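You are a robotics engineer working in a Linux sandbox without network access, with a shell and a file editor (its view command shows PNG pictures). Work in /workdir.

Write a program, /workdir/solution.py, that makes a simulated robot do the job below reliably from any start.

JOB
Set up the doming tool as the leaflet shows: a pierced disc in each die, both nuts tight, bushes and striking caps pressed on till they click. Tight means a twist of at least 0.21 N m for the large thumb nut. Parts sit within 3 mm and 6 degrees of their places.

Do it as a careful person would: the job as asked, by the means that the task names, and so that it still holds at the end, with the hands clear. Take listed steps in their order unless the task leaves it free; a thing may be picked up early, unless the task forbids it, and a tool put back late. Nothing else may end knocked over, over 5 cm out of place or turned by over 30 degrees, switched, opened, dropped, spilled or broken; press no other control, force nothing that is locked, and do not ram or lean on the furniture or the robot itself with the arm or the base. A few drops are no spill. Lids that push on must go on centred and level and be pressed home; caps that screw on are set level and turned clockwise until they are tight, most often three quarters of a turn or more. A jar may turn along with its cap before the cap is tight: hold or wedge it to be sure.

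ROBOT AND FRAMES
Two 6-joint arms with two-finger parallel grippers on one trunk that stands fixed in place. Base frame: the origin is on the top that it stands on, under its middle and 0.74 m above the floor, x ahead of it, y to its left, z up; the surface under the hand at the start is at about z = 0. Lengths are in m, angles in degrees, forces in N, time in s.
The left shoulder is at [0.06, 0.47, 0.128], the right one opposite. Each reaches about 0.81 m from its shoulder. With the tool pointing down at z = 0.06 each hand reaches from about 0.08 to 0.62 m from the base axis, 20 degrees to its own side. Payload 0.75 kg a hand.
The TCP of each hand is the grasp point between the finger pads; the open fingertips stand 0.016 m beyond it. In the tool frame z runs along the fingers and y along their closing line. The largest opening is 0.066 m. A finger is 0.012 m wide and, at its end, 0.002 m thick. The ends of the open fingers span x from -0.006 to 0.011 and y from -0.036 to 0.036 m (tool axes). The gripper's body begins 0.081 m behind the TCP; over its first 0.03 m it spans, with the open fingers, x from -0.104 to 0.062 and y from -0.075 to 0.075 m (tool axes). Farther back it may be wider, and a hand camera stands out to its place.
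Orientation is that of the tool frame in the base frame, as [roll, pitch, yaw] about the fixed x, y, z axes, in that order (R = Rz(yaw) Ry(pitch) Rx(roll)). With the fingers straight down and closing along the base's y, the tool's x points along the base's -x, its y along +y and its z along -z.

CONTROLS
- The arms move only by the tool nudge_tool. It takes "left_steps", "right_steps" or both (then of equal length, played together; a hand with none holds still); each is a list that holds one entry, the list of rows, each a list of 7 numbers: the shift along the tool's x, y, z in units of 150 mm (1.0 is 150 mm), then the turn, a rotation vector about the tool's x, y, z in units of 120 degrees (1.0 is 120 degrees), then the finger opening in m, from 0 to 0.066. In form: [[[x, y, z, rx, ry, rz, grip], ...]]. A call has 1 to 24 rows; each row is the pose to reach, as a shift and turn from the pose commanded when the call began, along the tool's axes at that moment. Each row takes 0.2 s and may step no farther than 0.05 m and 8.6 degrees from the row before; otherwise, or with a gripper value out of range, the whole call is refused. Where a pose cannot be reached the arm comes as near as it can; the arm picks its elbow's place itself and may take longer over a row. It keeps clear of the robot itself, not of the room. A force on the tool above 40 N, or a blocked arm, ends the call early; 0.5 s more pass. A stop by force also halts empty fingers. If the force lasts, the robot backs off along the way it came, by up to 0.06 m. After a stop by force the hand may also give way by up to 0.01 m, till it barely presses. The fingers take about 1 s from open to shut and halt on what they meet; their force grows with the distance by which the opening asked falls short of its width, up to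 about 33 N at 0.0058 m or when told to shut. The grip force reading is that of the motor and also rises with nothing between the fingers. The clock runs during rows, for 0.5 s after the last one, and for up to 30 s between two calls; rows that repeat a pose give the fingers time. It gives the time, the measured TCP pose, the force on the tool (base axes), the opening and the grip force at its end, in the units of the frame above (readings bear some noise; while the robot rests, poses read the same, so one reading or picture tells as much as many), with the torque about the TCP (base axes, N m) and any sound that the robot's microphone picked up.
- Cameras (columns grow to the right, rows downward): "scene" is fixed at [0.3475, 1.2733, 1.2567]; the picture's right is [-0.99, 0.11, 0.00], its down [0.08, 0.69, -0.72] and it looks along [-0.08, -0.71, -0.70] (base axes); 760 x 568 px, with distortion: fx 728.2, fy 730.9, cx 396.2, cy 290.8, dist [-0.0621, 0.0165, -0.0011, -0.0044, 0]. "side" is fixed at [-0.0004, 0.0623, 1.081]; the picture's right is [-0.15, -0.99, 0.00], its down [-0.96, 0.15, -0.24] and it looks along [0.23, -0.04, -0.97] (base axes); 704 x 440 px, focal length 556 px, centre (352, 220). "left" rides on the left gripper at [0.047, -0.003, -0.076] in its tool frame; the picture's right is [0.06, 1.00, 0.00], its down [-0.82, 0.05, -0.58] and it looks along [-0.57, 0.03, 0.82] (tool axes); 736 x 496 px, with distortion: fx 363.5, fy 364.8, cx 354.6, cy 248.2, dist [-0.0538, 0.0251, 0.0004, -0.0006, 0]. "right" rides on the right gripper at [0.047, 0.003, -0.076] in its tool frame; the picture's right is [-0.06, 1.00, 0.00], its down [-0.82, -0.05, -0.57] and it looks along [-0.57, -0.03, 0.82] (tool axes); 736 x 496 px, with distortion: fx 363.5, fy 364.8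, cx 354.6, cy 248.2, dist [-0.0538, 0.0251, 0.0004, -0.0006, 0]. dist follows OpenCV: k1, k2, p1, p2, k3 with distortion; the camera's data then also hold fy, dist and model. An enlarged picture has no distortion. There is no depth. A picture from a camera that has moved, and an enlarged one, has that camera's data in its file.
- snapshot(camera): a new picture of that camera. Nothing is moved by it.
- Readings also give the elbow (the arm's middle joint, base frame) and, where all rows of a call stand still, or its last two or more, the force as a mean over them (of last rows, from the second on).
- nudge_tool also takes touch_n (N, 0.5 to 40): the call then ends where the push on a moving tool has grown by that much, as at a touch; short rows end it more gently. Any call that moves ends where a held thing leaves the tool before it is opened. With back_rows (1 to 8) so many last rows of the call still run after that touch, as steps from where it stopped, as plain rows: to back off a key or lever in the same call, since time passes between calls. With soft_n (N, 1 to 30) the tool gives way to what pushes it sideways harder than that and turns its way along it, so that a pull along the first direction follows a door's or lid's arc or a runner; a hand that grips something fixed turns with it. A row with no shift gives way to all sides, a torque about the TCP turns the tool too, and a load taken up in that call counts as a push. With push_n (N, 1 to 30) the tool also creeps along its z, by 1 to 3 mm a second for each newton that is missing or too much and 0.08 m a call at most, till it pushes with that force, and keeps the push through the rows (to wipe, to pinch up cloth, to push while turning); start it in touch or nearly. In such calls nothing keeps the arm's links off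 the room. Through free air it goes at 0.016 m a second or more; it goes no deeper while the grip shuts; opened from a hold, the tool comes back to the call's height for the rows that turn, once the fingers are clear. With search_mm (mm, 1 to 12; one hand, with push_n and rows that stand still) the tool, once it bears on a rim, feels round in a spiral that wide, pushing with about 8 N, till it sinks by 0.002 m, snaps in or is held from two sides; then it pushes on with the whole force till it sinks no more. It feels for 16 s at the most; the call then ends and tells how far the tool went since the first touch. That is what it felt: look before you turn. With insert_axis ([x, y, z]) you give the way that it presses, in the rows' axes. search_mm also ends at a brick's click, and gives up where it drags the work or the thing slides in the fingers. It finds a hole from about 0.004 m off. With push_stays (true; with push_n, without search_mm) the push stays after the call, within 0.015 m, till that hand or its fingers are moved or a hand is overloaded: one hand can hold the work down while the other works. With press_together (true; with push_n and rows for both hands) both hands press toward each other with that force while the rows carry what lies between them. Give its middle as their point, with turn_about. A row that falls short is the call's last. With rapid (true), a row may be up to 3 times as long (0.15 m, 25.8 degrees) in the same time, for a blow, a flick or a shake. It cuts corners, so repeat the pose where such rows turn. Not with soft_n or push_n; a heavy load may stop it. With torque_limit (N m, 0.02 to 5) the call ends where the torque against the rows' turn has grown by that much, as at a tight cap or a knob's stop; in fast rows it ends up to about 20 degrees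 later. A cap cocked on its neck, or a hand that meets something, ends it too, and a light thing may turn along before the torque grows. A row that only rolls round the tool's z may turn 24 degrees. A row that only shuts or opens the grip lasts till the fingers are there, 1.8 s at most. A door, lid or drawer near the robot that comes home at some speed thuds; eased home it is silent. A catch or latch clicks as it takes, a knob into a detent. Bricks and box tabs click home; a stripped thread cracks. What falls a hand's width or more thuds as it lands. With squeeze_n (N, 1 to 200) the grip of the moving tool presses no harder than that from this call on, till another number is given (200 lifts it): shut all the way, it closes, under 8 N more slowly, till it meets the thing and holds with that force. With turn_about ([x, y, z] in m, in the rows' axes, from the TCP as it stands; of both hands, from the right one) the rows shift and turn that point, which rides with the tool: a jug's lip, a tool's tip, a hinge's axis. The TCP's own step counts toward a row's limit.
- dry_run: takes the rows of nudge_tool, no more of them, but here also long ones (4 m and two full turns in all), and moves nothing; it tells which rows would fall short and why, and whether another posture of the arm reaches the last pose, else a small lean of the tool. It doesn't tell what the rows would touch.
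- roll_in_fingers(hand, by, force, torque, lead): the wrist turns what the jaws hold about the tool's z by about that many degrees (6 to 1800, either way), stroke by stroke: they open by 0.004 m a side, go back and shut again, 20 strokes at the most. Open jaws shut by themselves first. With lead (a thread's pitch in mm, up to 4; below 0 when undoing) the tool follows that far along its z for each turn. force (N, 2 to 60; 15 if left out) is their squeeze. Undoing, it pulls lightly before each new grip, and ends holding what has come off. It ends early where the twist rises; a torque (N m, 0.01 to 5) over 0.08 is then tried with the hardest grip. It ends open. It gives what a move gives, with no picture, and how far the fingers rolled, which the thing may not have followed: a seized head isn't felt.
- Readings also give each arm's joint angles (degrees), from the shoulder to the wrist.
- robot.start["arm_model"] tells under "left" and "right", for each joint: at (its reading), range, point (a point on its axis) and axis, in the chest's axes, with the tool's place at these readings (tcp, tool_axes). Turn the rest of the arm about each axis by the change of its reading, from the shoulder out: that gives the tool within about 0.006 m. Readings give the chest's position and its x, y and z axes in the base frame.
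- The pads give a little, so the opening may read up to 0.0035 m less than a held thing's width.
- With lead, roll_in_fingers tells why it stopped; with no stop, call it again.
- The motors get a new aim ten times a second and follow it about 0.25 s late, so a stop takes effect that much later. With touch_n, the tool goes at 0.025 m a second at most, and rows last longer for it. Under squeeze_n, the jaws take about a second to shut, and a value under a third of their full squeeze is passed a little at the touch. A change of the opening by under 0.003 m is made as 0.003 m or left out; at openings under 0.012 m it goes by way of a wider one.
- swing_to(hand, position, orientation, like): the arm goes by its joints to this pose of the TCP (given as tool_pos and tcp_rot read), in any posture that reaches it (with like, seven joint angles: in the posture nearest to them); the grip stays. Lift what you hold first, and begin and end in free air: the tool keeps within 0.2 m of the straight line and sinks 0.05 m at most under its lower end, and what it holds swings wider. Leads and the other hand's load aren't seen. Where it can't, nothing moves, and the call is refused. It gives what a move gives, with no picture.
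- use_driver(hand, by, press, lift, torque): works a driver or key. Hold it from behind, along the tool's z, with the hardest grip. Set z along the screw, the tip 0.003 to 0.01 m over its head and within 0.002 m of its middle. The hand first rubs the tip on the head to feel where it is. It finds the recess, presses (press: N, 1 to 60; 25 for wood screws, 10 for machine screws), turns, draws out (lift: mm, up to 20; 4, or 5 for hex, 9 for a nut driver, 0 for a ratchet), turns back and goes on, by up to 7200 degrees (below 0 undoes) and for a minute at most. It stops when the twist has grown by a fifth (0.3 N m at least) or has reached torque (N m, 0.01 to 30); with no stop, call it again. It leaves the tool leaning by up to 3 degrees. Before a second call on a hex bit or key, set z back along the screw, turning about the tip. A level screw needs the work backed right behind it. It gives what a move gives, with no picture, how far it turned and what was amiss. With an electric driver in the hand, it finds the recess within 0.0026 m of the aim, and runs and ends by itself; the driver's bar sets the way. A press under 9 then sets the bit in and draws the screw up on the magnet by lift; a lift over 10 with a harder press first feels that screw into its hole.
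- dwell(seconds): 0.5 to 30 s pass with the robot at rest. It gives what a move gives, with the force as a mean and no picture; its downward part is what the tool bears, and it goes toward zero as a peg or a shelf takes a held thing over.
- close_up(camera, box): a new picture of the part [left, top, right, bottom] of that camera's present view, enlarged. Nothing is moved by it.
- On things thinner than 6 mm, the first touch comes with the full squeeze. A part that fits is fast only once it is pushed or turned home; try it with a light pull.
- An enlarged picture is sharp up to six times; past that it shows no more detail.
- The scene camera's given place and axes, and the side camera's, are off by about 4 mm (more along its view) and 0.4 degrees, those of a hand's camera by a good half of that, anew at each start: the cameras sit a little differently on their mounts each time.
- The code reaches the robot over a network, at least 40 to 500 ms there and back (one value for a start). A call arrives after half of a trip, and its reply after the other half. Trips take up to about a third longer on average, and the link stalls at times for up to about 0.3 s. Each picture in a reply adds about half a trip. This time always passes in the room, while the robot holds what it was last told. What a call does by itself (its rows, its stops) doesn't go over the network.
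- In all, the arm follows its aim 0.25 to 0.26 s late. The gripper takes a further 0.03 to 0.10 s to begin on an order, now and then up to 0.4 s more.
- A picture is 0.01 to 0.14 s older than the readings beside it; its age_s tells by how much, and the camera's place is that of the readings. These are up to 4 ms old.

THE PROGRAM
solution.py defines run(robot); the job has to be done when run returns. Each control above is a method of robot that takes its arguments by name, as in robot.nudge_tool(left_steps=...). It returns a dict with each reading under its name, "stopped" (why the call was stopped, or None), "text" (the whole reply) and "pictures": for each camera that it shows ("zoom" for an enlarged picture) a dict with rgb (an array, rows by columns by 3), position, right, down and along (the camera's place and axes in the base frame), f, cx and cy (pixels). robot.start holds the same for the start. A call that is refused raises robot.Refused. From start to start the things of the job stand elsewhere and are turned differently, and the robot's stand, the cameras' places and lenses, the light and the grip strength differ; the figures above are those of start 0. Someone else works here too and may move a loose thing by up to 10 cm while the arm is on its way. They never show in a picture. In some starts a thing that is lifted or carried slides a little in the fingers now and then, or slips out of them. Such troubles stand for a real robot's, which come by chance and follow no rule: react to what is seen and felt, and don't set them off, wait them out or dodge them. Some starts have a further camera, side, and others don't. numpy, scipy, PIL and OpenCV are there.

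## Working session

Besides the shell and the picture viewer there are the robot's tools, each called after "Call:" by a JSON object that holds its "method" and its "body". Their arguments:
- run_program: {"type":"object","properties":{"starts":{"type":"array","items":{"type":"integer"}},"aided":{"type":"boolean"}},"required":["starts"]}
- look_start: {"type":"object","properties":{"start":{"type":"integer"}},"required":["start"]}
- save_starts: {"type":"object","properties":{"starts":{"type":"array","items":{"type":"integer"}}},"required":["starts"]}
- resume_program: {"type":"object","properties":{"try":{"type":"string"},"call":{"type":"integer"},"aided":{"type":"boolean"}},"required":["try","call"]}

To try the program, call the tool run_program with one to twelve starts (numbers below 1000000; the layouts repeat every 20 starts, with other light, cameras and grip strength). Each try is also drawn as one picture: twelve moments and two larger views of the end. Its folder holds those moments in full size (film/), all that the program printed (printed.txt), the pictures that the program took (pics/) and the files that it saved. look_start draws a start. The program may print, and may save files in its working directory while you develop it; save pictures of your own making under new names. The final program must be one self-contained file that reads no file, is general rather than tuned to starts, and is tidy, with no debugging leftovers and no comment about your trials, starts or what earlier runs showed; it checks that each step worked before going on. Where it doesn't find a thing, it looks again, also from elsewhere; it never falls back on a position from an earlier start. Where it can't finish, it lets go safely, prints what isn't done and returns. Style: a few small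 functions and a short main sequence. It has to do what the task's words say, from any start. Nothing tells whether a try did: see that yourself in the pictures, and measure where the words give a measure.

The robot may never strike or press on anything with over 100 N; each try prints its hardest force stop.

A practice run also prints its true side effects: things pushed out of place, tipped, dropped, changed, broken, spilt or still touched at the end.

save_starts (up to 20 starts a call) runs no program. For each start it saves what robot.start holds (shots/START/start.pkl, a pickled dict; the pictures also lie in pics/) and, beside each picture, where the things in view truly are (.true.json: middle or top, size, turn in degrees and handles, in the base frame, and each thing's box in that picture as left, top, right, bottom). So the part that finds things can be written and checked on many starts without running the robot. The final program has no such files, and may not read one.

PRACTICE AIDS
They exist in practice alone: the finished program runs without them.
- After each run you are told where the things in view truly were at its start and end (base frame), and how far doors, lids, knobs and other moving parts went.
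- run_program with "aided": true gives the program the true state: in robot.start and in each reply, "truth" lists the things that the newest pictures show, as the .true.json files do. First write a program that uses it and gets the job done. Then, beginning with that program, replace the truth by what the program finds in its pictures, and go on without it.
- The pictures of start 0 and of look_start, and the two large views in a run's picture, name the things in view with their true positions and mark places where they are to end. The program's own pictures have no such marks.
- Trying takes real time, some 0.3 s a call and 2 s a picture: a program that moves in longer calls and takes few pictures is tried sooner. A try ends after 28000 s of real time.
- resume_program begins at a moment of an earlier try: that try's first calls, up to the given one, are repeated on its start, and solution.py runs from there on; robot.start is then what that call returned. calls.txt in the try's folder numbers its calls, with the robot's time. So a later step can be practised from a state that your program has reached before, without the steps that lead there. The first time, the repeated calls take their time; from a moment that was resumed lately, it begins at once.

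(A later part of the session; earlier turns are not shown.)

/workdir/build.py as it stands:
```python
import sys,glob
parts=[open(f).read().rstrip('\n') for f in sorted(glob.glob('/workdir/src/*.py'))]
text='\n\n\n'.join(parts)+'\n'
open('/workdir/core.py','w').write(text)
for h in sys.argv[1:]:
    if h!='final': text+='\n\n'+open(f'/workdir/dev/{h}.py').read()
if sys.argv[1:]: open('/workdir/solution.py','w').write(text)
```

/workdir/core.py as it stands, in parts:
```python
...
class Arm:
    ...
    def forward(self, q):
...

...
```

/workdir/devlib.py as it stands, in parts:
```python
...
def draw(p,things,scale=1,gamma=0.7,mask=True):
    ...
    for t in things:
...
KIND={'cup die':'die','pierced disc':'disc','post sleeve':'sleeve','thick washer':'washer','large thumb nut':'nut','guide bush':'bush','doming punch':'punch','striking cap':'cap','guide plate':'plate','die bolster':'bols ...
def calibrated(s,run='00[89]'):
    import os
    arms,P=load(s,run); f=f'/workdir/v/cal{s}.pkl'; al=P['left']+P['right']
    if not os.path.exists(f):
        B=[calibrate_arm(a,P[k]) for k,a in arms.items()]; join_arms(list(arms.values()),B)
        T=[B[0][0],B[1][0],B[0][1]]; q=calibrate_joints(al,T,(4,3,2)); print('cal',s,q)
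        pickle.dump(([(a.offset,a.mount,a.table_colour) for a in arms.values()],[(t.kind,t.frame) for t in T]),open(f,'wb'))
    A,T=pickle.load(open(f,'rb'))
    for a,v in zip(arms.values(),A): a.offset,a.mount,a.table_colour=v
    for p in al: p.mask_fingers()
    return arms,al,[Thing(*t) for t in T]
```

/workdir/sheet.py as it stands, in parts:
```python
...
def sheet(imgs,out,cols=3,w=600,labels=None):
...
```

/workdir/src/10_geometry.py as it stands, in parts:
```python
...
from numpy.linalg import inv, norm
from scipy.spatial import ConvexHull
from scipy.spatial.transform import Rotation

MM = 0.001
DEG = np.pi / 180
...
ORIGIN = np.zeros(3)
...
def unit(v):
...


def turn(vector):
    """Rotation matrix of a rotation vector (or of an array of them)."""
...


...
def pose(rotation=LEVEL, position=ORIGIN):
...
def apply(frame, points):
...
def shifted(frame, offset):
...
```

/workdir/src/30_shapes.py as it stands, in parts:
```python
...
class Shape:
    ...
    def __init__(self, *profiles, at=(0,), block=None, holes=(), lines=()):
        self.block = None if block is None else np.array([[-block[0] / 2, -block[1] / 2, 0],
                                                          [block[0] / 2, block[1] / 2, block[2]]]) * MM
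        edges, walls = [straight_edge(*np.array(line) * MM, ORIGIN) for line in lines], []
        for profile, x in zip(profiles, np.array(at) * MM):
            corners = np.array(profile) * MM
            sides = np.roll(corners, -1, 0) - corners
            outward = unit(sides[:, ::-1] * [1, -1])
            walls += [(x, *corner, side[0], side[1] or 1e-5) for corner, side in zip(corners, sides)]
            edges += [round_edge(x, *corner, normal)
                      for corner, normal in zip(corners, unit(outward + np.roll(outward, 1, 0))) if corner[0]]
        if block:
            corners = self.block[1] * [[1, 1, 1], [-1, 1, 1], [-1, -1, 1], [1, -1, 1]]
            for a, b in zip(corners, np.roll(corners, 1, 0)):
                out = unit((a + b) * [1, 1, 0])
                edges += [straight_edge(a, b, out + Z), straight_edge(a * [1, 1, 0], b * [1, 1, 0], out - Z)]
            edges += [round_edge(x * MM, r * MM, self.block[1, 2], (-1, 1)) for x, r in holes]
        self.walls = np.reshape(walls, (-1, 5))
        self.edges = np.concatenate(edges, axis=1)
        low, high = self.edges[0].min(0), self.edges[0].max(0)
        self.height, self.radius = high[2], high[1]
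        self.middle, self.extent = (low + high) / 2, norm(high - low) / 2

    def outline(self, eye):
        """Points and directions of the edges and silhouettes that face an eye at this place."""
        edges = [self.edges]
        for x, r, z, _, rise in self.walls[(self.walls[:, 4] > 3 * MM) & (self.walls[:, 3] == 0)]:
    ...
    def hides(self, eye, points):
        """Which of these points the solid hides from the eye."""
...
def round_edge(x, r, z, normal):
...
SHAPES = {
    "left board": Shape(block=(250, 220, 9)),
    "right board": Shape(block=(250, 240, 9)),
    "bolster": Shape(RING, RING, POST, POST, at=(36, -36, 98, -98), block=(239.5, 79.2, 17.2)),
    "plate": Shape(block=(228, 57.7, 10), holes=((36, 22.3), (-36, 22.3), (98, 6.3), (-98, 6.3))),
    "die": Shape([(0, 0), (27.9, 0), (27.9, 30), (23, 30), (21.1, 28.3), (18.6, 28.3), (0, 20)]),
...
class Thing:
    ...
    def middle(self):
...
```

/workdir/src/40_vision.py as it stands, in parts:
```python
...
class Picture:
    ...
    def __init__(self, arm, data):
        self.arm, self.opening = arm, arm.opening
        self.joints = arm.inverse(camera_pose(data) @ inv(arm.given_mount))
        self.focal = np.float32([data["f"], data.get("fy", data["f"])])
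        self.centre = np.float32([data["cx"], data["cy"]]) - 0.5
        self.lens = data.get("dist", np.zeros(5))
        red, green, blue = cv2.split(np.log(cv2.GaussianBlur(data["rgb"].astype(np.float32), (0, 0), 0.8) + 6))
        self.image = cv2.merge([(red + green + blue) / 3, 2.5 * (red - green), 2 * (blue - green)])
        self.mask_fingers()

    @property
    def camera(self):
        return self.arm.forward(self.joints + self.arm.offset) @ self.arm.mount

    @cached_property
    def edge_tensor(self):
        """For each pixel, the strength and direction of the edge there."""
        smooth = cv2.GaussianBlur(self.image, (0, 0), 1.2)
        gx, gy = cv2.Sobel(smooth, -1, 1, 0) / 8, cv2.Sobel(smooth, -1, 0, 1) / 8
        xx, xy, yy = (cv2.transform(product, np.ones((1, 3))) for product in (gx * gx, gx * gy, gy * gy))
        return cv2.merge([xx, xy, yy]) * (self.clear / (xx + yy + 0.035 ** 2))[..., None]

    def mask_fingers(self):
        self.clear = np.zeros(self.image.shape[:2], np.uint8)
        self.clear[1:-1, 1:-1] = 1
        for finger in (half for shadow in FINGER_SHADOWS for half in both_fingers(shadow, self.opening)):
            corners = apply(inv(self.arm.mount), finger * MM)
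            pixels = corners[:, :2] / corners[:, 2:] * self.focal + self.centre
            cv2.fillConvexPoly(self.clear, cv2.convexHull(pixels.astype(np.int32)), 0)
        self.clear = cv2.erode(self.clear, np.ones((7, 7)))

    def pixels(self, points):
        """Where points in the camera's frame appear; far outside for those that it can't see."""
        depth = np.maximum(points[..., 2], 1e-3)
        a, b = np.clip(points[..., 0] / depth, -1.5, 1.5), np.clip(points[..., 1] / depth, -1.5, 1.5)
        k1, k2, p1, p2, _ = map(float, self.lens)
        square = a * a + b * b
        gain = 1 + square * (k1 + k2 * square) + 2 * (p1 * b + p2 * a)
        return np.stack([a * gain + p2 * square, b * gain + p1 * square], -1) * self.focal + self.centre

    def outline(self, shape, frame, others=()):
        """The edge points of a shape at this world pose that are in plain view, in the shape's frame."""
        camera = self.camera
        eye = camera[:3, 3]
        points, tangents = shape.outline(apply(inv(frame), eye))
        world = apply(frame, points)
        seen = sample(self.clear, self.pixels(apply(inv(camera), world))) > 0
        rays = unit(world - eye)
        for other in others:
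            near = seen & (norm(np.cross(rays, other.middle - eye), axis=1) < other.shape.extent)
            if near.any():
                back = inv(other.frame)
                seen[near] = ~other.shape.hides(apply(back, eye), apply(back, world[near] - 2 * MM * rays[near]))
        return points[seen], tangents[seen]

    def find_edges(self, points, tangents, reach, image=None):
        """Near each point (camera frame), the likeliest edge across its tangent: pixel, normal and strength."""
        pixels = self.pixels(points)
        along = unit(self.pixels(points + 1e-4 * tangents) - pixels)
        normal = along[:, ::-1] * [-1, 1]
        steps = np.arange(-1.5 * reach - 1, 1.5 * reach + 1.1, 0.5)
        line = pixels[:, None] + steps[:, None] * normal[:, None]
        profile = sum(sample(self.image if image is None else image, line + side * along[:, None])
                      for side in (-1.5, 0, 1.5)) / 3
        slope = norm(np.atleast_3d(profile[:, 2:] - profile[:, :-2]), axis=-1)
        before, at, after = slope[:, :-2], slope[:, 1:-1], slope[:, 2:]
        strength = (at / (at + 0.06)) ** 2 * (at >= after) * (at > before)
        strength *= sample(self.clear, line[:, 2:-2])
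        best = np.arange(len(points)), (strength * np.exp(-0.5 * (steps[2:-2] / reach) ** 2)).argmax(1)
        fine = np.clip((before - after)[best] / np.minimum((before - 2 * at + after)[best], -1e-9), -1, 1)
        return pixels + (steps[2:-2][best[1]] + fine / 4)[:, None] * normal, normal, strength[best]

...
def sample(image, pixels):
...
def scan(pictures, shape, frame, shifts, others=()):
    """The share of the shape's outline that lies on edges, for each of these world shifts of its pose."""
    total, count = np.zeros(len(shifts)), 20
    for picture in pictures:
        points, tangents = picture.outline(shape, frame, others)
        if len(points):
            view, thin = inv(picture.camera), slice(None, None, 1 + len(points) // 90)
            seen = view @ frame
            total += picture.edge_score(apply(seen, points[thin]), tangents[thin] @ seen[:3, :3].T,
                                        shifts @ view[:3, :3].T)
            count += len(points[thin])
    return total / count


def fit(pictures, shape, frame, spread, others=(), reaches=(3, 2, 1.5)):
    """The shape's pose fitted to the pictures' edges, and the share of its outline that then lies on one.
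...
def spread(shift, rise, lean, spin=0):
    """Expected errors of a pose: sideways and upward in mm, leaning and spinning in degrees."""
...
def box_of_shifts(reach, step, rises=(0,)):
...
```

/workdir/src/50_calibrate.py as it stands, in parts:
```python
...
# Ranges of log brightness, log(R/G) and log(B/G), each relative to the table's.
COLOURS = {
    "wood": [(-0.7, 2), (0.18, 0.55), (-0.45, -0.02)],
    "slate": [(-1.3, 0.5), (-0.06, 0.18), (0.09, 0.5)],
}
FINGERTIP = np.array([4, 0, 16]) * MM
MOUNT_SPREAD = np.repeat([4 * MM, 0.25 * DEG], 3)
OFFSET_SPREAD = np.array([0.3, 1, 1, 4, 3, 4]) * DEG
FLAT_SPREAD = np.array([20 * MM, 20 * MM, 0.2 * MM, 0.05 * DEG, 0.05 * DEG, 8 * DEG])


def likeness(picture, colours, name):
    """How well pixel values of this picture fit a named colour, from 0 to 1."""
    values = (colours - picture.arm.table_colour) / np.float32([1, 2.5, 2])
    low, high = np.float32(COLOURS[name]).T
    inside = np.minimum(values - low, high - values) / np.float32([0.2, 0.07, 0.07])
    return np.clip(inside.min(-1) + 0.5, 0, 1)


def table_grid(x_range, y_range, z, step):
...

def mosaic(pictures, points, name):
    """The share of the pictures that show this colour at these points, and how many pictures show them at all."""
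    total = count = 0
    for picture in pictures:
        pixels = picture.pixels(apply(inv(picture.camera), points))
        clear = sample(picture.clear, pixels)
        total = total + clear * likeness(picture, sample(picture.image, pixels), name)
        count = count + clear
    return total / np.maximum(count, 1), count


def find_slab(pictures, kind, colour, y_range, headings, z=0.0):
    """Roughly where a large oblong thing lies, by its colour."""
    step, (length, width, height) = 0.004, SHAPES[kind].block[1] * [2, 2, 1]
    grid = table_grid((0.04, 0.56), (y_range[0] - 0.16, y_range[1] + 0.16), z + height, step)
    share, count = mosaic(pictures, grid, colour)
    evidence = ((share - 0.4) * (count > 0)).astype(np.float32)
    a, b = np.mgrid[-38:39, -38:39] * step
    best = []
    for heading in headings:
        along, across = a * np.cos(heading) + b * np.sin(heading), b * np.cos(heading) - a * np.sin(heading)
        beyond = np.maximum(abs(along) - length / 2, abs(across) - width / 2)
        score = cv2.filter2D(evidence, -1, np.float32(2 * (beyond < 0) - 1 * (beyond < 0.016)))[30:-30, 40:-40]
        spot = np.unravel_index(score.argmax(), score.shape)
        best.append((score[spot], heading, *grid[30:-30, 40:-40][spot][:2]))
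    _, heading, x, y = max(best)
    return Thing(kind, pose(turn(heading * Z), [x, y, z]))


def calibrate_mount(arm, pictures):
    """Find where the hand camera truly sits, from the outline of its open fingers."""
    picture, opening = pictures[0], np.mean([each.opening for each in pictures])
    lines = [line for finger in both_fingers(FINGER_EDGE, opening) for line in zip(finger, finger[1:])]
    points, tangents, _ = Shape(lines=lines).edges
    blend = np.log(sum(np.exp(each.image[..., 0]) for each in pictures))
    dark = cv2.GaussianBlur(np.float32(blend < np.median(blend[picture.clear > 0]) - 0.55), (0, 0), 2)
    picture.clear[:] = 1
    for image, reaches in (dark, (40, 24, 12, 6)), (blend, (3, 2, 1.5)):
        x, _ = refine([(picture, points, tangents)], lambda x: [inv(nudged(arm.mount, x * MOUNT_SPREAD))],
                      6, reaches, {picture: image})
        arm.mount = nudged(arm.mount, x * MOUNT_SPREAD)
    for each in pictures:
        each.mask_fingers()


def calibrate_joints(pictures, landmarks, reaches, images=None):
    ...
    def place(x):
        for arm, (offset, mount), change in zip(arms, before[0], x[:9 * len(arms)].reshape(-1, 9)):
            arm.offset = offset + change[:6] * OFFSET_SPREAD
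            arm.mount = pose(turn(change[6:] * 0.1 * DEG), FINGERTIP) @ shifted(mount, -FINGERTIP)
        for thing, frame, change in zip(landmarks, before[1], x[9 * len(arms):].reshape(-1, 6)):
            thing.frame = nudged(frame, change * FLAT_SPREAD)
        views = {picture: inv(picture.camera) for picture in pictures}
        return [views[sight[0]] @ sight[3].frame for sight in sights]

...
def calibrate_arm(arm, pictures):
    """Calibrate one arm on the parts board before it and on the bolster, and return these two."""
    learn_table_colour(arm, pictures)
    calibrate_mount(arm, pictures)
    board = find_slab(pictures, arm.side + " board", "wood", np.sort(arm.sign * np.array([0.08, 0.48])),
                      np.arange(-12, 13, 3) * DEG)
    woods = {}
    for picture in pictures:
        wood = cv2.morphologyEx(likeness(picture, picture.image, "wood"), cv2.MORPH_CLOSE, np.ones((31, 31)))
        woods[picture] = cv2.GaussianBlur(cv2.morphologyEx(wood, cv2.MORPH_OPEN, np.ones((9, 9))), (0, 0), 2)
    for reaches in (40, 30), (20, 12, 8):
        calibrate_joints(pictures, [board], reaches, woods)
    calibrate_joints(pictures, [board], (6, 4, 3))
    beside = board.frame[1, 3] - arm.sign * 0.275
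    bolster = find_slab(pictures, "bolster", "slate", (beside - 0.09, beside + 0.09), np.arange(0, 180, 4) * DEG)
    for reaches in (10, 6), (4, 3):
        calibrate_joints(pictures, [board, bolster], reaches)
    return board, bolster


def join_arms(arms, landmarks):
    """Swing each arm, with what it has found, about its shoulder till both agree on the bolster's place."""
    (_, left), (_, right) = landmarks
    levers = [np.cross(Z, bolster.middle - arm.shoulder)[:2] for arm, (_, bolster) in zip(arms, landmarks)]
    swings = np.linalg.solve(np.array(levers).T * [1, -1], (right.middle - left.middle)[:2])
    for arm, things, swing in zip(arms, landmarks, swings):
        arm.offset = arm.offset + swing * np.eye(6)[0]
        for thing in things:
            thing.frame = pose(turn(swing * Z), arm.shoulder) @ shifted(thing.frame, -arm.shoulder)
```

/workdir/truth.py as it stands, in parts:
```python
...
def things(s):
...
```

```bash
cd /workdir && python3 - <<'EOF'
s=open('src/50_calibrate.py').read()
a=s.index('COLOURS = {'); b=s.index('FINGERTIP =')
s=s[:a]+'''COLOURS = {
    "left board": [(-0.7, 2), (0.18, 0.5), (-0.42, -0.04)],
    "bolster": [(-1.3, 0.5), (-0.02, 0.18), (0.07, 0.4)],
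    "plate": [(-1.3, 2), (-0.2, 0.04), (0.12, 0.5)],
    "die": [(-0.6, 2), (0.03, 0.2), (0.02, 0.22)],
    "disc": [(-0.6, 2), (0.05, 0.28), (-0.1, 0.2)],
    "sleeve": [(-3, 2), (0.74, 3), (-0.4, 0.3)],
    "nut": [(-1.2, 2), (0.03, 0.5), (-1.3, -0.3)],
    "bush": [(-1.5, 2), (0.42, 0.85), (-0.8, -0.24)],
    "cap": [(-1.2, 2), (0.03, 0.46), (-3, -0.42)],
}
COLOURS["right board"] = COLOURS["left board"]
COLOURS["washer"] = COLOURS["punch"] = COLOURS["die"]
'''+s[b:]
s=s.replace('def find_slab(pictures, kind, colour, y_range','def find_slab(pictures, kind, y_range').replace('mosaic(pictures, grid, colour)','mosaic(pictures, grid, kind)')
s=s.replace('arm.side + " board", "wood", ','arm.side + " board", ').replace('picture.image, "wood")','picture.image, board.kind)').replace('"bolster", "slate", ','"bolster", ')
s=s.replace("np.float32([0.2, 0.07, 0.07])","np.float32([0.2, 0.05, 0.05])")
open('src/50_calibrate.py','w').write(s)
s=open('src/30_shapes.py').read()
s=s.replace('''        self.middle, self.extent = (low + high) / 2, norm(high - low) / 2
''','''        self.middle, self.extent = (low + high) / 2, norm(high - low) / 2
        if len(profiles) == 1:
            core = (corners + corners.mean(0)) / 2
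            self.flesh = np.vstack([round_edge(0, r, z, (0, 0))[0, ::3] for r, z in core])
''')
open('src/30_shapes.py','w').write(s)
EOF
cat > src/60_find.py <<'EOF'
# ---------------------------------------------------------------- finding parts

REVERSIBLE = "sleeve", "nut", "washer", "disc", "plate"
RESTING_HEIGHTS = {"disc": (0, 9, 23), "washer": (0, 9, 19)}
GOOD_LOOK = {"die": 0.42, "punch": 0.42, "disc": 0.42, "washer": 0.5}


def with_axis(shape, axis, middle):
    """The pose of a turned part with this axis and middle."""
    tip = np.arccos(np.clip(axis[2], -1, 1)) * unit(np.cross(Z, axis) + 1e-9 * X)
    return pose(turn(tip), middle) @ pose(position=-shape.middle)


def colour_match(pictures, thing, others):
    """The share of the part's body that shows the part's colour in the pictures."""
    points, total, count = apply(thing.frame, thing.shape.flesh), 0, 3
    for picture in pictures:
        seen = points[picture.in_view(points, others)]
        pixels = picture.pixels(apply(inv(picture.camera), seen))
        total += likeness(picture, sample(picture.image, pixels), thing.kind).sum() if len(seen) else 0
        count += len(seen)
    return total / count


def looks_right(pictures, thing, others):
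    """How well edges and colour bear the part out: 1 or more where it is surely there."""
    edges = scan(pictures, thing.shape, thing.frame, ORIGIN[None], others)[0]
    return edges / GOOD_LOOK.get(thing.kind, 0.6) * min(1, 0.3 + colour_match(pictures, thing, others) / 0.6)


def colour_spots(pictures, kind, others, area):
    """Places where the pictures agree on a lump of this part's colour, best first."""
    shape, step = SHAPES[kind], 0.003
    grid = table_grid(*area, np.arange(0.003, 0.055, 0.005), step)
    share, count = mosaic(pictures, grid.reshape(len(grid), -1, 3), kind)
    share = (share * np.minimum(count / 2, 1)).reshape(grid.shape[:3])
    for other in others:
        share[distance(grid, other.solid) < 2 * MM] = 0
    width = shape.radius / step
    lump = gaussian_filter(share, (0.6 * width, 0.6 * width, 0.7), mode="nearest")
    lump -= 0.7 * gaussian_filter(share, (1.6 * width, 1.6 * width, 0.7), mode="nearest")
    peaks = (lump == maximum_filter(lump, (int(1.5 * width),) * 2 + (30,))) & (lump > 0.07)
    return grid[peaks][np.argsort(-lump[peaks])]


def best_pose(pictures, kind, frames, shifts, others):
    """Of these poses, each shifted about, the one that fits the pictures best: (likeness, part)."""
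    shape, scored, results = SHAPES[kind], [], []
    for frame in frames:
        scores = scan(pictures, shape, frame, shifts, others)
        scored.append((scores.max(), shifted(frame, shifts[scores.argmax()])))
    for _, frame in sorted(scored, key=lambda pair: -pair[0])[:1 + len(frames) // 12]:
        for reaches in (4, 3), (2, 1.5):
            frame, _ = fit(pictures, shape, frame, spread(3, 2, 5), others, reaches)
        part = Thing(kind, frame)
        results.append((looks_right(pictures, part, others), part))
    return max(results, key=lambda pair: pair[0])


def all_axes(kind):
    """Directions, about 22 degrees apart, in which this part's axis may point."""
    rings = np.arange(22.5, 91 if kind in REVERSIBLE else 181, 22.5) * DEG
    return [turn(around * Z) @ turn(tilt * Y) @ Z for tilt in rings
            for around in np.linspace(0, 2 * np.pi, max(1, round(16 * np.sin(tilt))), endpoint=False)]


def find_parts(pictures, kind, wanted, others, area=((0.09, 0.49), (-0.62, 0.56))):
    """Up to `wanted` parts of this kind that are not among the others."""
    shape, trials = SHAPES[kind], []
    for spot in colour_spots(pictures, kind, others, area)[:wanted + 5]:
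        views = sorted(pictures, key=lambda picture: -picture.nearness(spot))[:4]
        frames = [pose(position=[*spot[:2], z * MM]) for z in RESTING_HEIGHTS.get(kind, (0, 9))]
        trials.append([*best_pose(views, kind, frames, box_of_shifts(12, 2), others), spot, views])
    for trial in trials:
        sure = [part for score, part, *_ in trials if score > 1.05]
        if len(apart(sure)) >= wanted:
            break
        score, _, spot, views = trial
        if score <= 1.05 and all(norm(part.middle - spot) > 1.2 * shape.radius for part in sure):
            frames = [with_axis(shape, axis, spot) for axis in all_axes(kind)]
            frames = [shifted(frame, (0.003 - Thing(kind, frame).lowest) * Z) for frame in frames]
            tipped = best_pose(views[:3], kind, frames, box_of_shifts(9, 3, (-3, 0, 3, 6)), others)
            trial[:2] = max(trial[:2], tipped, key=lambda pair: pair[0])
    trials.sort(key=lambda trial: -trial[0])
    for score, part, *_ in trials:
        part.score = score
    find_parts.trials = trials
    return apart([part for score, part, *_ in trials if score > 0.75])[:wanted]


def apart(parts):
    """These parts without those that overlap an earlier one."""
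    kept = []
    for part in parts:
        if all(norm(part.middle - other.middle) > 1.5 * part.shape.radius for other in kept):
            kept.append(part)
    return kept
EOF
python3 - <<'EOF'
s=open('/workdir/src/30_shapes.py').read()
s+='''
    @property
    def lowest(self):
        return apply(self.frame, self.shape.edges[0])[:, 2].min()

    @property
    def solid(self):
        """Bodies that enclose it: (frame at the middle, half length, half width, half height, corner radius)."""
        shape, bodies = self.shape, []
        if shape.block is not None:
            bodies.append((shape.block.mean(0), *(shape.block[1] - shape.block.mean(0)), 0))
        for x, r, z, _, rise in shape.walls[(shape.walls[:, 4] > 0.5 * MM) & (shape.walls[:, 3] >= 0)]:
            bodies.append(([x, 0, z + rise / 2], 0, 0, rise / 2, r + _))
        return [(self.frame @ pose(position=middle), *sizes) for middle, *sizes in bodies]


def distance(points, bodies):
    """Distance from each point to the nearest of these bodies; below zero inside one."""
    nearest = np.full(points.shape[:-1], np.inf)
    for frame, length, width, height, radius in bodies:
        local = abs((points - frame[:3, 3]) @ frame[:3, :3]) - [length, width, height]
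        side = corner_distance(local[..., 0], local[..., 1]) - radius
        nearest = np.minimum(nearest, corner_distance(side, local[..., 2]))
    return nearest


def corner_distance(a, b):
    return np.hypot(np.maximum(a, 0), np.maximum(b, 0)) + np.minimum(np.maximum(a, b), 0)
'''
s=s.replace("for x, r, z, _, rise in shape.walls[(shape.walls[:, 4] > 0.5","for x, r, z, widen, rise in shape.walls[(shape.walls[:, 4] > 0.5").replace("r + _))","r + widen))")
open('/workdir/src/30_shapes.py','w').write(s)
s=open('/workdir/src/40_vision.py').read()
a=s.index('    def outline(self, shape'); b=s.index('    def find_edges')
s=s[:a]+'''    def in_view(self, points, others=()):
        """Which of these world points the picture shows, past the fingers and these other things."""
        eye = self.camera[:3, 3]
        seen = sample(self.clear, self.pixels(apply(inv(self.camera), points))) > 0
        rays = unit(points - eye)
        for other in others:
            toward = other.middle - eye
            near = seen & ((rays @ toward) ** 2 > toward @ toward - other.shape.extent ** 2)
            if near.any():
                back = inv(other.frame)
                seen[near] = ~other.shape.hides(apply(back, eye), apply(back, points[near] - 2 * MM * rays[near]))
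        return seen

    def nearness(self, point):
        """How well the picture shows the surroundings of this point."""
        return self.in_view(point + box_of_shifts(20, 10)).mean() / norm(point - self.camera[:3, 3])

    def outline(self, shape, frame, others=()):
        """The edge points, with their directions, that a shape at this pose shows; in the shape's frame."""
        points, tangents = shape.outline(apply(inv(frame), self.camera[:3, 3]))
        seen = self.in_view(apply(frame, points), others)
        return points[seen], tangents[seen]

'''+s[b:]
s=s.replace('''    @property
    def camera(self):
        return self.arm.forward(self.joints + self.arm.offset) @ self.arm.mount
''','''    def place_camera(self):
        self.camera = self.arm.forward(self.joints + self.arm.offset) @ self.arm.mount
''').replace("        self.mask_fingers()\n\n    def place","        self.place_camera()\n        self.mask_fingers()\n\n    def place")
open('/workdir/src/40_vision.py','w').write(s)
s=open('/workdir/src/50_calibrate.py').read()
s=s.replace("""        each.mask_fingers()""","""        each.place_camera()
        each.mask_fingers()""")
s=s.replace("""        views = {picture: inv(picture.camera) for picture in pictures}
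        return [views[sight[0]] @ sight[3].frame for sight in sights]""","""        for picture in pictures:
            picture.place_camera()
        return [inv(sight[0].camera) @ sight[3].frame for sight in sights]""")
s=s.replace("def join_arms(arms, landmarks):","def join_arms(arms, landmarks, pictures):")
s+='''    for picture in pictures:
        picture.place_camera()
'''
open('/workdir/src/50_calibrate.py','w').write(s)
s=open('/workdir/src/10_geometry.py').read()
s=s.replace("from scipy.spatial import ConvexHull\n","from scipy.ndimage import gaussian_filter, maximum_filter\n")
open('/workdir/src/10_geometry.py','w').write(s)
s=open('/workdir/devlib.py').read()
s=s.replace("join_arms(list(arms.values()),B)","join_arms(list(arms.values()),B,al)").replace("for p in al: p.mask_fingers()","for p in al: p.mask_fingers(); p.place_camera()")
open('/workdir/devlib.py','w').write(s)
EOF
cat > t4.py <<'EOF'
from devlib import *
import sys
for s in map(int,sys.argv[1:]):
    arms,al,T=calibrated(s); tr=truth.things(s); off=T[2].frame[:3,3]-np.array([t for t in tr if t['name']=='die bolster'][0]['centre']); off[2]=0
    t0=time.time(); pl=find_slab(al,'plate',(-0.6,-0.2),np.arange(0,180,4)*DEG,0.021)
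    for r in (8,5),(3,2): pl.frame,q=fit(al,pl.shape,pl.frame,spread(4,2,1,3),reaches=r)
    K=T+[pl]; line='%d plate %.2f'%(s,q)
    for k in 'sleeve','bush','cap','nut','die','punch','disc','washer':
        F=find_parts(al,k,2,K); K+=F; sc=[t[0] for t in find_parts.trials if all(norm(t[1].middle-f.middle)>.015 for f in F)]
        line+=' | %s %s/%s'%(k[:3],','.join('%.2f'%f.score for f in F),'%.2f'%max(sc) if sc else '')
        for t in tr:
            if KIND[t['name']]==k:
                d=[norm(f.middle-off-t['centre'])/MM for f in F]
                if not d or min(d)>6: line+=' MISS%s'%t['centre']; continue
                f=F[np.argmin(d)]; tl=np.arccos(abs(f.frame[2,2]) if k in REVERSIBLE else f.frame[2,2])/DEG
                if abs(tl-t['tilt'])>5: line+=' TILT %.0f/%d'%(tl,t['tilt'])
    print(line,'%.0fs'%(time.time()-t0),flush=True)
    if len(sys.argv)==2: sheet([draw(p,K,mask=False) for p in al],'v/a.png',4,480)
EOF
python3 build.py; (python3 t4.py 0 1 2 3 4 5 6 7 > /tmp/o1 2>&1 &  python3 t4.py 8 9 10 11 12 13 14 > /tmp/o2 2>&1; wait; cat /tmp/o1 /tmp/o2)
```

```text
0 plate 0.74 | sle 1.47,1.45/0.07 | bus 1.40,1.39/0.52 | cap 1.46,1.46/0.91 | nut 1.39,1.29/0.56 | die 1.30,1.29/0.90 | pun 1.22,1.12/0.93 MISS[0.429, -0.288, 0.044] | dis 1.60,1.58/1.52 MISS[0.35, 0.28, 0.024] | was 1.03,0.79/0.75 MISS[0.285, 0.25, 0.021] MISS[0.285, 0.365, 0.021] 38s
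1 plate 0.81 | sle 1.47,1.31/0.47 | bus 1.43,1.41/0.28 | cap 1.46,1.35/1.03 TILT 8/23 | nut 1.36,1.34/0.91 | die 1.29,1.27/0.93 | pun 1.47,1.46/0.79 | dis 1.72,1.51/1.46 MISS[0.35, 0.18, 0.024] TILT 5/0 | was 1.06,1.03/0.73 MISS[0.285, 0.15, 0.021] MISS[0.285, 0.265, 0.021] 32s
2 plate 0.79 | sle 1.47,1.39/0.23 | bus 1.41,1.40/0.24 | cap 1.47,1.46/0.94 | nut 1.30,1.30/0.56 | die 1.25,1.24/0.84 | pun 1.47,1.46/0.76 | dis 1.51,1.45/1.41 TILT 6/0 | was 0.98/0.67 MISS[0.283, 0.138, 0.021] MISS[0.276, 0.253, 0.021] 31s
3 plate 0.87 | sle 1.48,1.29/0.21 | bus 1.42,1.28/0.25 TILT 6/20 | cap 1.45,1.43/1.00 MISS[0.164, -0.345, 0.017] | nut 1.31,1.29/0.56 | die 1.36,1.31/0.70 | pun 1.02,0.97/0.93 MISS[0.383, -0.42, 0.044] MISS[0.383, -0.335, 0.044] | dis 1.52,1.48/1.15 TILT 5/0 | was 0.88,0.88/0.77 MISS[0.233, 0.1, 0.021] MISS[0.232, 0.215, 0.021] 41s
4 plate 0.75 | sle 1.42,1.42/0.20 | bus 1.41,1.41/0.28 | cap 1.46,1.46/0.85 | nut 1.11,0.97/0.80 MISS[0.224, 0.041, 0.017] MISS[0.271, 0.171, 0.017] | die 1.39,1.29/0.84 | pun 1.65,1.53/1.03 | dis 1.49,1.46/0.91 | was 0.94,0.93/0.81 MISS[0.278, 0.103, 0.021] MISS[0.285, 0.218, 0.021] 39s
5 plate 0.80 | sle 1.47,1.47/0.23 | bus 1.38,1.36/0.12 | cap 1.48,1.46/0.88 | nut 1.33,1.16/0.41 | die 1.33,1.26/0.78 | pun 1.44,0.96/0.93 MISS[0.37, -0.234, 0.044] | dis 1.72,1.47/0.83 TILT 6/0 TILT 7/0 | was 1.13,0.80/0.62 MISS[0.235, 0.3, 0.021] MISS[0.235, 0.415, 0.021] 36s
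6 plate 0.79 | sle 1.42,1.30/0.15 | bus 1.42,1.41/0.31 | cap 1.47,1.46/0.97 | nut 1.38,1.36/0.59 | die 1.24,1.08/0.86 | pun 1.54,1.54/0.80 | dis 1.72,1.54/1.50 MISS[0.35, 0.18, 0.024] TILT 7/0 | was 0.96,0.88/0.73 MISS[0.285, 0.15, 0.021] MISS[0.285, 0.265, 0.021] 33s
7 plate 0.77 | sle 1.46,1.28/0.09 | bus 1.43,1.40/0.29 | cap 1.47,1.45/0.86 | nut 1.35,1.25/0.50 | die 1.30,1.29/0.81 | pun 1.32,1.07/0.64 MISS[0.433, -0.32, 0.044] | dis 1.66,1.58/1.54 MISS[0.35, 0.23, 0.024] | was 1.05,0.81/0.65 MISS[0.285, 0.2, 0.021] MISS[0.285, 0.315, 0.021] 35s
8 plate 0.80 | sle 1.46,1.45/0.16 | bus 1.42,1.33/0.26 TILT 1/16 | cap 1.45,1.42/0.76 | nut 1.36,1.32/0.46 TILT 5/19 | die 1.26,1.25/0.80 | pun 1.49,1.13/0.93 MISS[0.432, -0.143, 0.018] | dis 1.74,1.59/1.50 MISS[0.35, 0.23, 0.024] MISS[0.35, 0.305, 0.024] | was 1.05,0.97/0.94 MISS[0.285, 0.2, 0.021] MISS[0.285, 0.315, 0.021] 36s
9 plate 0.83 | sle 1.44,1.30/0.19 | bus 1.41,1.40/ | cap 1.45,1.42/0.89 | nut 1.38,1.35/0.53 | die 1.31,1.26/0.87 | pun 1.50,1.48/0.69 | dis 1.58,1.51/0.88 TILT 6/0 TILT 6/0 | was 1.04,0.98/0.84 MISS[0.235, 0.3, 0.021] MISS[0.235, 0.415, 0.021] 32s
10 plate 0.67 | sle 1.46,1.45/0.23 | bus 1.43,1.36/0.25 | cap 1.44,1.34/0.89 TILT 2/17 | nut 1.37,1.37/0.88 | die 1.40,1.15/0.85 | pun 1.41,1.06/1.00 MISS[0.433, -0.335, 0.044] | dis 1.65,1.49/0.85 | was 0.85/0.74 MISS[0.285, 0.1, 0.021] MISS[0.285, 0.215, 0.021] 33s
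11 plate 0.75 | sle 1.39,1.14/0.17 TILT 79/90 | bus 1.41,1.38/0.30 | cap 1.47,1.46/1.03 | nut 1.35,1.33/0.62 | die 1.26,1.12/0.85 | pun 1.52,1.06/0.95 MISS[0.443, -0.191, 0.018] | dis 1.66,1.52/1.46 MISS[0.35, 0.18, 0.024] TILT 6/0 | was 1.03,0.90/0.88 MISS[0.285, 0.15, 0.021] MISS[0.285, 0.265, 0.021] 36s
12 plate 0.72 | sle 1.47,1.29/0.42 | bus 1.43,1.40/0.26 | cap 1.46,1.45/0.78 | nut 1.36,1.33/0.50 TILT 6/18 | die 1.42,1.39/0.73 | pun 1.55,1.49/0.76 | dis 1.50,1.42/0.91 | was 0.86,0.79/0.72 MISS[0.235, 0.15, 0.021] MISS[0.235, 0.265, 0.021] 34s
13 plate 0.74 | sle 1.46,1.45/0.18 | bus 1.41,1.39/0.30 | cap 1.47,1.45/0.84 | nut 1.43,1.26/0.54 | die 1.31,1.30/0.84 | pun 1.47,1.33/0.75 | dis 1.73,1.69/1.52 MISS[0.35, 0.13, 0.024] MISS[0.35, 0.205, 0.024] | was 1.71,0.86/0.76 MISS[0.285, 0.215, 0.021] 32s
14 plate 0.69 | sle 1.46,1.40/0.18 | bus 1.40,1.37/0.25 | cap 1.45,1.39/0.76 | nut 1.34,1.10/0.96 MISS[0.208, 0.125, 0.017] | die 1.43,1.16/0.58 TILT 8/13 | pun 1.29,1.08/0.61 MISS[0.369, -0.321, 0.044] TILT 95/90 | dis 1.52,1.39/1.06 | was 1.07,0.81/0.67 MISS[0.235, 0.2, 0.021] MISS[0.235, 0.315, 0.021] 35s
```

```bash
cd /workdir && cat > t5.py <<'EOF'
from devlib import *
import sys
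s=int(sys.argv[1]); arms,al,T=calibrated(s); tr=truth.things(s)
K=list(T)
for k in sys.argv[2:]:
    print(k,'truth',[t['centre'] for t in tr if KIND[t['name']]==k])
    F=find_parts(al,k,2,K); K+=F
    for sc,p,spot,v in find_parts.trials: print('  %.2f'%sc,spot/MM,p.middle/MM,'%.0f'%(np.arccos(p.frame[2,2])/DEG),'col %.2f'%colour_match(v,p,T))
EOF
python3 t5.py 0 die punch disc washer; python3 t5.py 4 nut;  python3 t5.py 3 cap die punch
```

```text
die truth [[0.43, 0.228, 0.024], [0.43, 0.332, 0.024]]
  1.30 [432. 331.  38.] [432.87 330.45  23.53] 1 col 0.93
  1.29 [435. 226.  33.] [431.96 226.27  23.34] 1 col 0.93
  0.90 [321.  25.  43.] [319.96  28.36  14.81] 2 col 0.90
  0.83 [318. -62.  43.] [315.95 -50.15  15.15] 2 col 0.94
  0.62 [ 408. -107.   18.] [ 401.42 -118.98   15.21] 1 col 0.70
  0.34 [ 153. -434.   53.] [ 148.97 -442.49   14.7 ] 1 col 0.49
  0.21 [318. -17.  53.] [321.95  -4.28  24.69] 1 col 0.89
punch truth [[0.429, -0.288, 0.044], [0.409, -0.11, 0.018]]
  1.22 [ 411. -104.   18.] [ 407.58 -108.87   17.19] 88 col 0.82
  1.12 [336.  28.  38.] [328.9   25.39  17.97] 91 col 0.91
  0.93 [423. 220.  48.] [433.45 228.96  23.05] 95 col 0.77
  0.92 [ 303. -107.   28.] [ 312.71 -106.07   18.17] 91 col 0.96
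  0.88 [426. 325.  48.] [434.63 333.61  29.59] 137 col 0.99
  0.85 [303. -77.  53.] [311.89 -85.84  19.12] 93 col 0.94
  0.51 [ 156. -440.   53.] [ 143.7  -437.62   37.5 ] 1 col 0.63
disc truth [[0.35, 0.28, 0.024], [0.35, 0.355, 0.024]]
  1.60 [351. 352.  28.] [352.86 353.98  23.62] 4 col 0.95
  1.58 [324.  31.  48.] [322.23  35.25  23.64] 4 col 0.92
  1.52 [423. 223.  48.] [423.58 225.56   8.36] 4 col 0.85
  1.50 [351. 280.  23.] [352.57 279.4   23.89] 2 col 0.91
  1.48 [426. 325.  48.] [426.36 325.54   8.67] 3 col 0.88
  1.13 [ 429. -293.   53.] [ 429.03 -289.24   23.51] 4 col 0.48
  0.58 [ 306. -107.   28.] [ 309.68 -117.11   -0.33] 0 col 0.03
washer truth [[0.285, 0.25, 0.021], [0.285, 0.365, 0.021]]
  1.03 [297.  -8.  28.] [289.02   0.93  12.32] 96 col 0.51
  0.79 [ 438. -296.   53.] [ 429.32 -288.2     8.39] 44 col 0.26
  0.75 [ 156. -440.   53.] [ 157.57 -439.97    8.11] 84 col 0.41
  0.62 [ 303. -113.   28.] [ 297.63 -123.38   12.83] 44 col 0.93
  0.51 [351.  79.  28.] [357.67  75.44  12.72] 44 col 0.90
  0.33 [417. 223.  48.] [415.13 223.08  11.36] 2 col 0.32
  0.29 [426. 331.  53.] [417.18 322.23   5.81] 20 col 0.14
nut truth [[0.224, 0.041, 0.017], [0.271, 0.171, 0.017]]
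  0.99 [ 258. -335.   23.] [ 253.69 -330.71   14.8 ] 30 col 0.96
  0.92 [ 279. -404.   23.] [ 282.86 -397.66   13.97] 19 col 0.97
  0.80 [273. 466.  38.] [272.34 454.18  28.19] 64 col 0.90
  0.76 [279. 445.  53.] [271.85 453.61  26.78] 67 col 0.93
  0.75 [267. 493.   3.] [266.78 486.51  15.27] 91 col 0.94
  0.70 [276. 412.  53.] [266.5  410.02  25.15] 42 col 0.41
  0.63 [351. 394.   3.] [346.12 399.99  24.72] 45 col 0.87
cap truth [[0.164, -0.345, 0.017]]
  1.45 [ 219. -419.   23.] [ 218.78 -417.96   17.51] 1 col 0.94
  1.43 [ 174. -344.   18.] [ 172.28 -344.33   10.13] 5 col 0.98
  1.00 [192. 178.  18.] [190.03 180.7    7.92] 1 col 0.62
  0.90 [189. 136.  23.] [186.93 139.18   8.31] 4 col 0.61
  0.69 [246. 421.  33.] [241.76 428.69  18.23] 2 col 0.87
  0.59 [318. 385.  13.] [325.68 378.08   8.79] 1 col 0.90
  0.46 [327. 445.   3.] [317.95 441.11  17.47] 4 col 0.87
die truth [[0.381, 0.111, 0.024], [0.379, 0.201, 0.024]]
  1.36 [387. 115.  33.] [384.96 115.9   21.97] 0 col 0.95
  1.31 [384. 208.  33.] [381.7  205.63  21.79] 0 col 0.97
  0.70 [ 303. -101.   33.] [ 289.99 -103.36   14.88] 3 col 0.99
  0.70 [ 195. -140.   33.] [ 201.52 -128.6    15.34] 4 col 0.99
  0.47 [ 477. -197.   33.] [ 485.63 -185.88   25.18] 4 col 0.68
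  0.45 [489.   1.  13.] [501.79  -9.1   23.15] 0 col 0.70
  0.35 [  96. -392.    3.] [ 101.04 -389.31   22.83] 1 col 0.57
punch truth [[0.383, -0.42, 0.044], [0.383, -0.335, 0.044]]
  1.02 [381. 112.  48.] [384.25 109.66  31.63] 139 col 0.78
  0.97 [ 333. -113.   28.] [ 327.11 -106.8    22.98] 120 col 0.93
  0.93 [378. 202.  48.] [380.43 209.77  17.49] 94 col 0.96
  0.84 [ 108. -389.   13.] [ 109.77 -393.78   28.47] 143 col 0.76
  0.69 [318. -71.  28.] [314.15 -72.56  29.9 ] 109 col 0.57
  0.66 [471.  -5.  33.] [468.21  -5.42  25.85] 115 col 0.88
  0.65 [ 156. -512.   18.] [ 155.21 -517.94   29.29] 135 col 0.64
```

```bash
cd /workdir && python3 - <<'EOF'
s=open('src/60_find.py').read()
a=s.index('def looks_right'); b=s.index('def apart')
s=s[:a]+'''def colour_spots(pictures, kind, others, area):
    """Places where the pictures agree on a lump of this part's colour that no other thing explains, best first."""
    shape, step = SHAPES[kind], 0.004
    grid = table_grid(*area, np.arange(0.003, 0.02 + max(shape.height, shape.radius), 0.006), step)
    alike = [other for other in others if any(other.kind in family and kind in family for family in LOOKALIKES)]
    share, count = mosaic(pictures, grid.reshape(len(grid), -1, 3), kind, alike)
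    share = (share * np.minimum(count / 2.5, 1)).reshape(grid.shape[:3])
    width = shape.radius / step
    lump = gaussian_filter(share, (0.6 * width, 0.6 * width, 0.6), mode="nearest")
    lump -= 0.8 * gaussian_filter(share, (1.6 * width, 1.6 * width, 0.6), mode="nearest")
    peaks = (lump == maximum_filter(lump, (int(1.5 * width) | 1,) * 2 + (30,))) & (lump > 0.06)
    return grid[peaks][np.argsort(-lump[peaks])]


def best_pose(pictures, kind, frames, shifts, others, tries=1):
    """Of these poses, each shifted about, the one that fits the pictures best.

    The part's `score` is 1 or more where edges and colour surely bear it out."""
    shape, scored, parts = SHAPES[kind], [], []
    for frame in frames:
        scores = scan(pictures, shape, frame, shifts, others)
        scored.append((scores.max(), shifted(frame, shifts[scores.argmax()])))
    for _, frame in sorted(scored, key=lambda pair: -pair[0])[:tries]:
        for reaches in (4, 3), (2, 1.5):
            frame, sharp = fit(pictures, shape, frame, spread(3, 2, 5), others, reaches)
        part = Thing(kind, frame)
        edges = (sharp + scan(pictures, shape, frame, ORIGIN[None], others)[0]) / 2
        part.score = edges / GOOD_LOOK.get(kind, 0.6) * min(1, 0.3 + colour_match(pictures, part, others) / 0.6)
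        parts.append(part)
    return best(parts)


def best(parts):
    return max(parts, key=lambda part: part.score)


def tipped(shape, axis, middle, tilts):
    """Poses about this middle with the axis tipped to all sides by these angles, some 20 degrees apart."""
    base = with_axis(shape, axis, middle)[:3, :3]
    return [with_axis(shape, base @ turn(around * Z) @ turn(tilt * DEG * Y) @ Z, middle) for tilt in tilts
            for around in np.linspace(0, 2 * np.pi, round(1 + 16 * np.sin(tilt * DEG)), endpoint=False)]


def polish(pictures, part, others):
    """The part's pose, after trying whether it truly leans a little otherwise."""
    frames = tipped(part.shape, part.frame[:3, 2], part.middle, (18,))
    other = best_pose(pictures, part.kind, frames, box_of_shifts(3, 1.5, (-2, 0, 2)), others, 3)
    return other if other.score > part.score + 0.02 else part


def find_parts(pictures, kind, wanted, others, area):
    """Up to `wanted` parts of this kind that are not among the others."""
    shape, parts, sure = SHAPES[kind], [], []
    spots = colour_spots(pictures, kind, others, area)[:wanted + 4]
    views = [sorted(pictures, key=lambda picture: -picture.nearness(spot))[:4] for spot in spots]
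    for spot, near in zip(spots, views):
        frames = [pose(position=[*spot[:2], z * MM]) for z in RESTING_HEIGHTS.get(kind, (0, 9))]
        parts.append(best_pose(near, kind, frames, box_of_shifts(12, 2), others))
        if parts[-1].score > 0.9:
            parts[-1] = polish(near, parts[-1], others)
    for index, (spot, near) in enumerate(zip(spots, views)):
        sure = apart([part for part in parts if part.score > 1])
        if len(sure) < wanted and all(norm(part.middle - spot) > 1.2 * shape.radius for part in sure):
            frames = tipped(shape, Z, spot, range(40, 101 if kind in REVERSIBLE else 181, 23))
            frames = [shifted(frame, (0.003 - Thing(kind, frame).lowest) * Z) for frame in frames]
            lying = best_pose(near[:3], kind, frames, box_of_shifts(12, 3, (-3, 1, 5)), others, 4)
            parts[index] = best([parts[index], polish(near, lying, others) if lying.score > 0.7 else lying])
    find_parts.trials = list(zip(parts, spots))
    return apart([part for part in sorted(parts, key=lambda part: -part.score) if part.score > 0.8])[:wanted]


'''+s[b:]
s=s.replace('GOOD_LOOK = {"die": 0.42, "punch": 0.42, "disc": 0.42, "washer": 0.5}','LOOKALIKES = ("bolster", "die", "punch", "disc", "washer"), ("cap", "nut"), ("sleeve",), ("bush",)\nGOOD_LOOK = {"die": 0.48, "punch": 0.48, "disc": 0.5, "washer": 0.55}')
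open('src/60_find.py','w').write(s)
s=open('src/50_calibrate.py').read()
s=s.replace("def mosaic(pictures, points, name):","def mosaic(pictures, points, name, hidden=()):").replace("        clear = sample(picture.clear, pixels)\n","        clear = sample(picture.without(hidden), pixels)\n")
open('src/50_calibrate.py','w').write(s)
s=open('src/40_vision.py').read()
s=s.replace('''    def pixels(self''','''    def without(self, things):
        """The mask of the pixels that show neither the fingers nor these things."""
        clear = self.clear.copy()
        for frame, length, width, height, radius in (body for thing in things for body in thing.solid):
            ring = round_edge(0, radius + MM, 0, (0, 0))[0]
            rim = ring + np.sign(ring) * [length, width, 0]
            corners = apply(inv(self.camera) @ frame, np.vstack([rim - height * Z, rim + height * Z]))
            if corners[:, 2].min() > 0:
                cv2.fillConvexPoly(clear, cv2.convexHull(self.pixels(corners).astype(np.int32)), 0)
        return clear

    def pixels(self''')
open('src/40_vision.py','w').write(s)
s=open('t4.py').read()
s=s.replace("K=T+[pl]; line","K=T+[pl]+[Thing('holder',T[1].frame@pose(position=np.array([88,y,9])*MM)) for y in (0,85)]; area=(0.12,T[0].frame[0,3]+0.15),(T[1].frame[1,3]-0.17,T[0].frame[1,3]+0.15); line")
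s=s.replace("find_parts(al,k,2,K)","find_parts(al,k,2,K,area)").replace("sc=[t[0] for t in find_parts.trials if all(norm(t[1].middle","sc=[t[0].score for t in find_parts.trials if all(norm(t[0].middle")
open('t4.py','w').write(s)
EOF
python3 build.py; (python3 t4.py 0 1 2 3 4 5 6 7 > /tmp/o1 2>&1 &  python3 t4.py 8 9 10 11 12 13 14 > /tmp/o2 2>&1; wait; cat /tmp/o1 /tmp/o2)
```

```text
0 plate 0.74 | sle 1.42,1.39/0.13 | bus 1.32,1.25/0.49 | cap 1.33,1.22/0.73 | nut 1.30,1.19/0.23 | die 1.33,1.32/0.56 | pun 1.61,1.40/0.68 MISS[0.429, -0.288, 0.044] | dis 1.34,1.29/0.70 | was 1.41,1.30/0.52 13s
1 plate 0.81 | sle 1.39,1.10/0.15 | bus 1.40,1.39/ | cap 1.42,1.38/0.89 | nut 1.27,1.24/0.16 | die 1.36,1.35/0.60 | pun 1.45,1.45/0.50 | dis 1.33,1.31/0.59 TILT 7/0 TILT 8/0 | was 1.45,1.43/0.52 12s
2 plate 0.79 | sle 1.46,1.39/0.25 | bus 1.41,1.40/ | cap 1.45,1.41/0.77 | nut 1.26,1.23/0.18 | die 1.33,1.30/0.71 | pun 1.44,1.38/0.45 | dis 1.33,1.28/0.59 TILT 11/0 | was 1.43,1.43/0.34 11s
3 plate 0.87 | sle 1.42,1.26/0.24 | bus 1.45,1.45/ | cap 1.31,1.03/0.82 MISS[0.164, -0.345, 0.017] | nut 1.26,1.20/0.30 | die 1.44,1.44/0.64 | pun 1.50,1.46/0.57 | dis 1.33,1.26/0.63 TILT 14/0 TILT 8/0 | was 1.33,1.32/0.44 11s
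4 plate 0.75 | sle 1.44,1.36/0.17 | bus 1.38,1.38/ | cap 1.41,1.38/0.71 | nut 1.35,1.32/0.28 | die 1.39,1.39/0.50 | pun 1.66,1.06/0.53 MISS[0.408, -0.385, 0.044] TILT 82/90 | dis 1.35,1.34/0.62 | was 1.46,1.46/0.46 13s
5 plate 0.80 | sle 1.42,1.37/0.30 | bus 1.42,1.30/0.18 | cap 1.46,1.44/0.71 | nut 1.30,1.13/0.28 | die 1.39,1.27/0.43 | pun 1.45,1.30/0.44 | dis 1.37,1.16/0.57 TILT 6/0 TILT 7/0 | was 1.37,1.15/0.58 TILT 6/0 10s
6 plate 0.79 | sle 1.30,1.11/0.38 | bus 1.40,1.40/ | cap 1.39,1.37/0.84 | nut 1.33,1.31/0.24 | die 1.25,1.17/0.65 | pun 1.46,1.42/0.62 | dis 1.30,1.27/0.64 TILT 14/0 TILT 13/0 | was 1.43,1.41/0.51 12s
7 plate 0.77 | sle 1.44,1.23/0.19 | bus 1.41,1.40/0.64 | cap 1.41,1.40/0.80 | nut 1.30,1.28/0.22 | die 1.40,1.35/0.62 | pun 1.48,1.16/0.51 | dis 1.38,1.30/0.61 TILT 6/0 | was 1.43,1.41/0.53 13s
8 plate 0.80 | sle 1.39,1.38/0.25 | bus 1.40,1.35/ | cap 1.40,1.31/0.65 | nut 1.28,1.25/0.23 | die 1.29,1.28/0.46 | pun 1.45,1.16/0.42 | dis 1.29,1.28/0.58 TILT 8/0 TILT 13/0 | was 1.44,1.41/0.71 13s
9 plate 0.83 | sle 1.30,0.99/0.12 TILT 73/90 | bus 1.38,1.35/ | cap 1.39,1.36/0.76 | nut 1.28,1.27/0.18 | die 1.37,1.30/0.61 | pun 1.46,1.42/0.57 | dis 1.30,1.27/0.62 TILT 13/0 TILT 10/0 | was 1.34,1.32/0.51 13s
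10 plate 0.67 | sle 1.38,1.33/0.31 | bus 1.41,1.36/ | cap 1.31,1.30/0.80 | nut 1.33,1.25/0.19 | die 1.35,1.17/0.42 | pun 1.44,1.39/0.51 | dis 1.35,1.26/0.59 | was 1.34,1.20/0.51 11s
11 plate 0.75 | sle 1.27,1.19/0.20 TILT 84/90 | bus 1.35,1.35/ | cap 1.42,1.40/0.85 | nut 1.26,1.21/0.15 | die 1.25,1.21/0.49 | pun 1.73,1.09/0.62 MISS[0.433, -0.37, 0.044] | dis 1.27,1.24/0.66 TILT 15/0 TILT 18/0 | was 1.42,1.41/0.48 14s
12 plate 0.72 | sle 1.49,1.34/0.34 | bus 1.34,1.29/ | cap 1.34,1.33/0.67 | nut 1.40,1.28/0.15 | die 1.52,1.47/0.73 | pun 1.42,1.37/0.55 | dis 1.33,1.30/0.64 TILT 13/0 TILT 9/0 | was 1.37,1.34/0.46 11s
13 plate 0.74 | sle 1.46,1.44/0.21 | bus 1.35,1.35/ | cap 1.36,1.34/0.75 | nut 1.31,1.13/0.21 | die 1.40,1.37/0.49 | pun 1.40,1.36/0.53 | dis 1.37,1.32/0.68 TILT 11/0 TILT 13/0 | was 1.45,1.44/0.47 12s
14 plate 0.69 | sle 1.45,1.28/0.16 | bus 1.34,1.34/ | cap 1.40,1.24/0.63 | nut 1.27,1.08/0.28 TILT 7/0 | die 1.48,1.26/0.48 | pun 1.49,1.38/0.52 | dis 1.33,1.29/0.60 TILT 8/0 TILT 7/0 | was 1.36,1.29/0.60 12s
```

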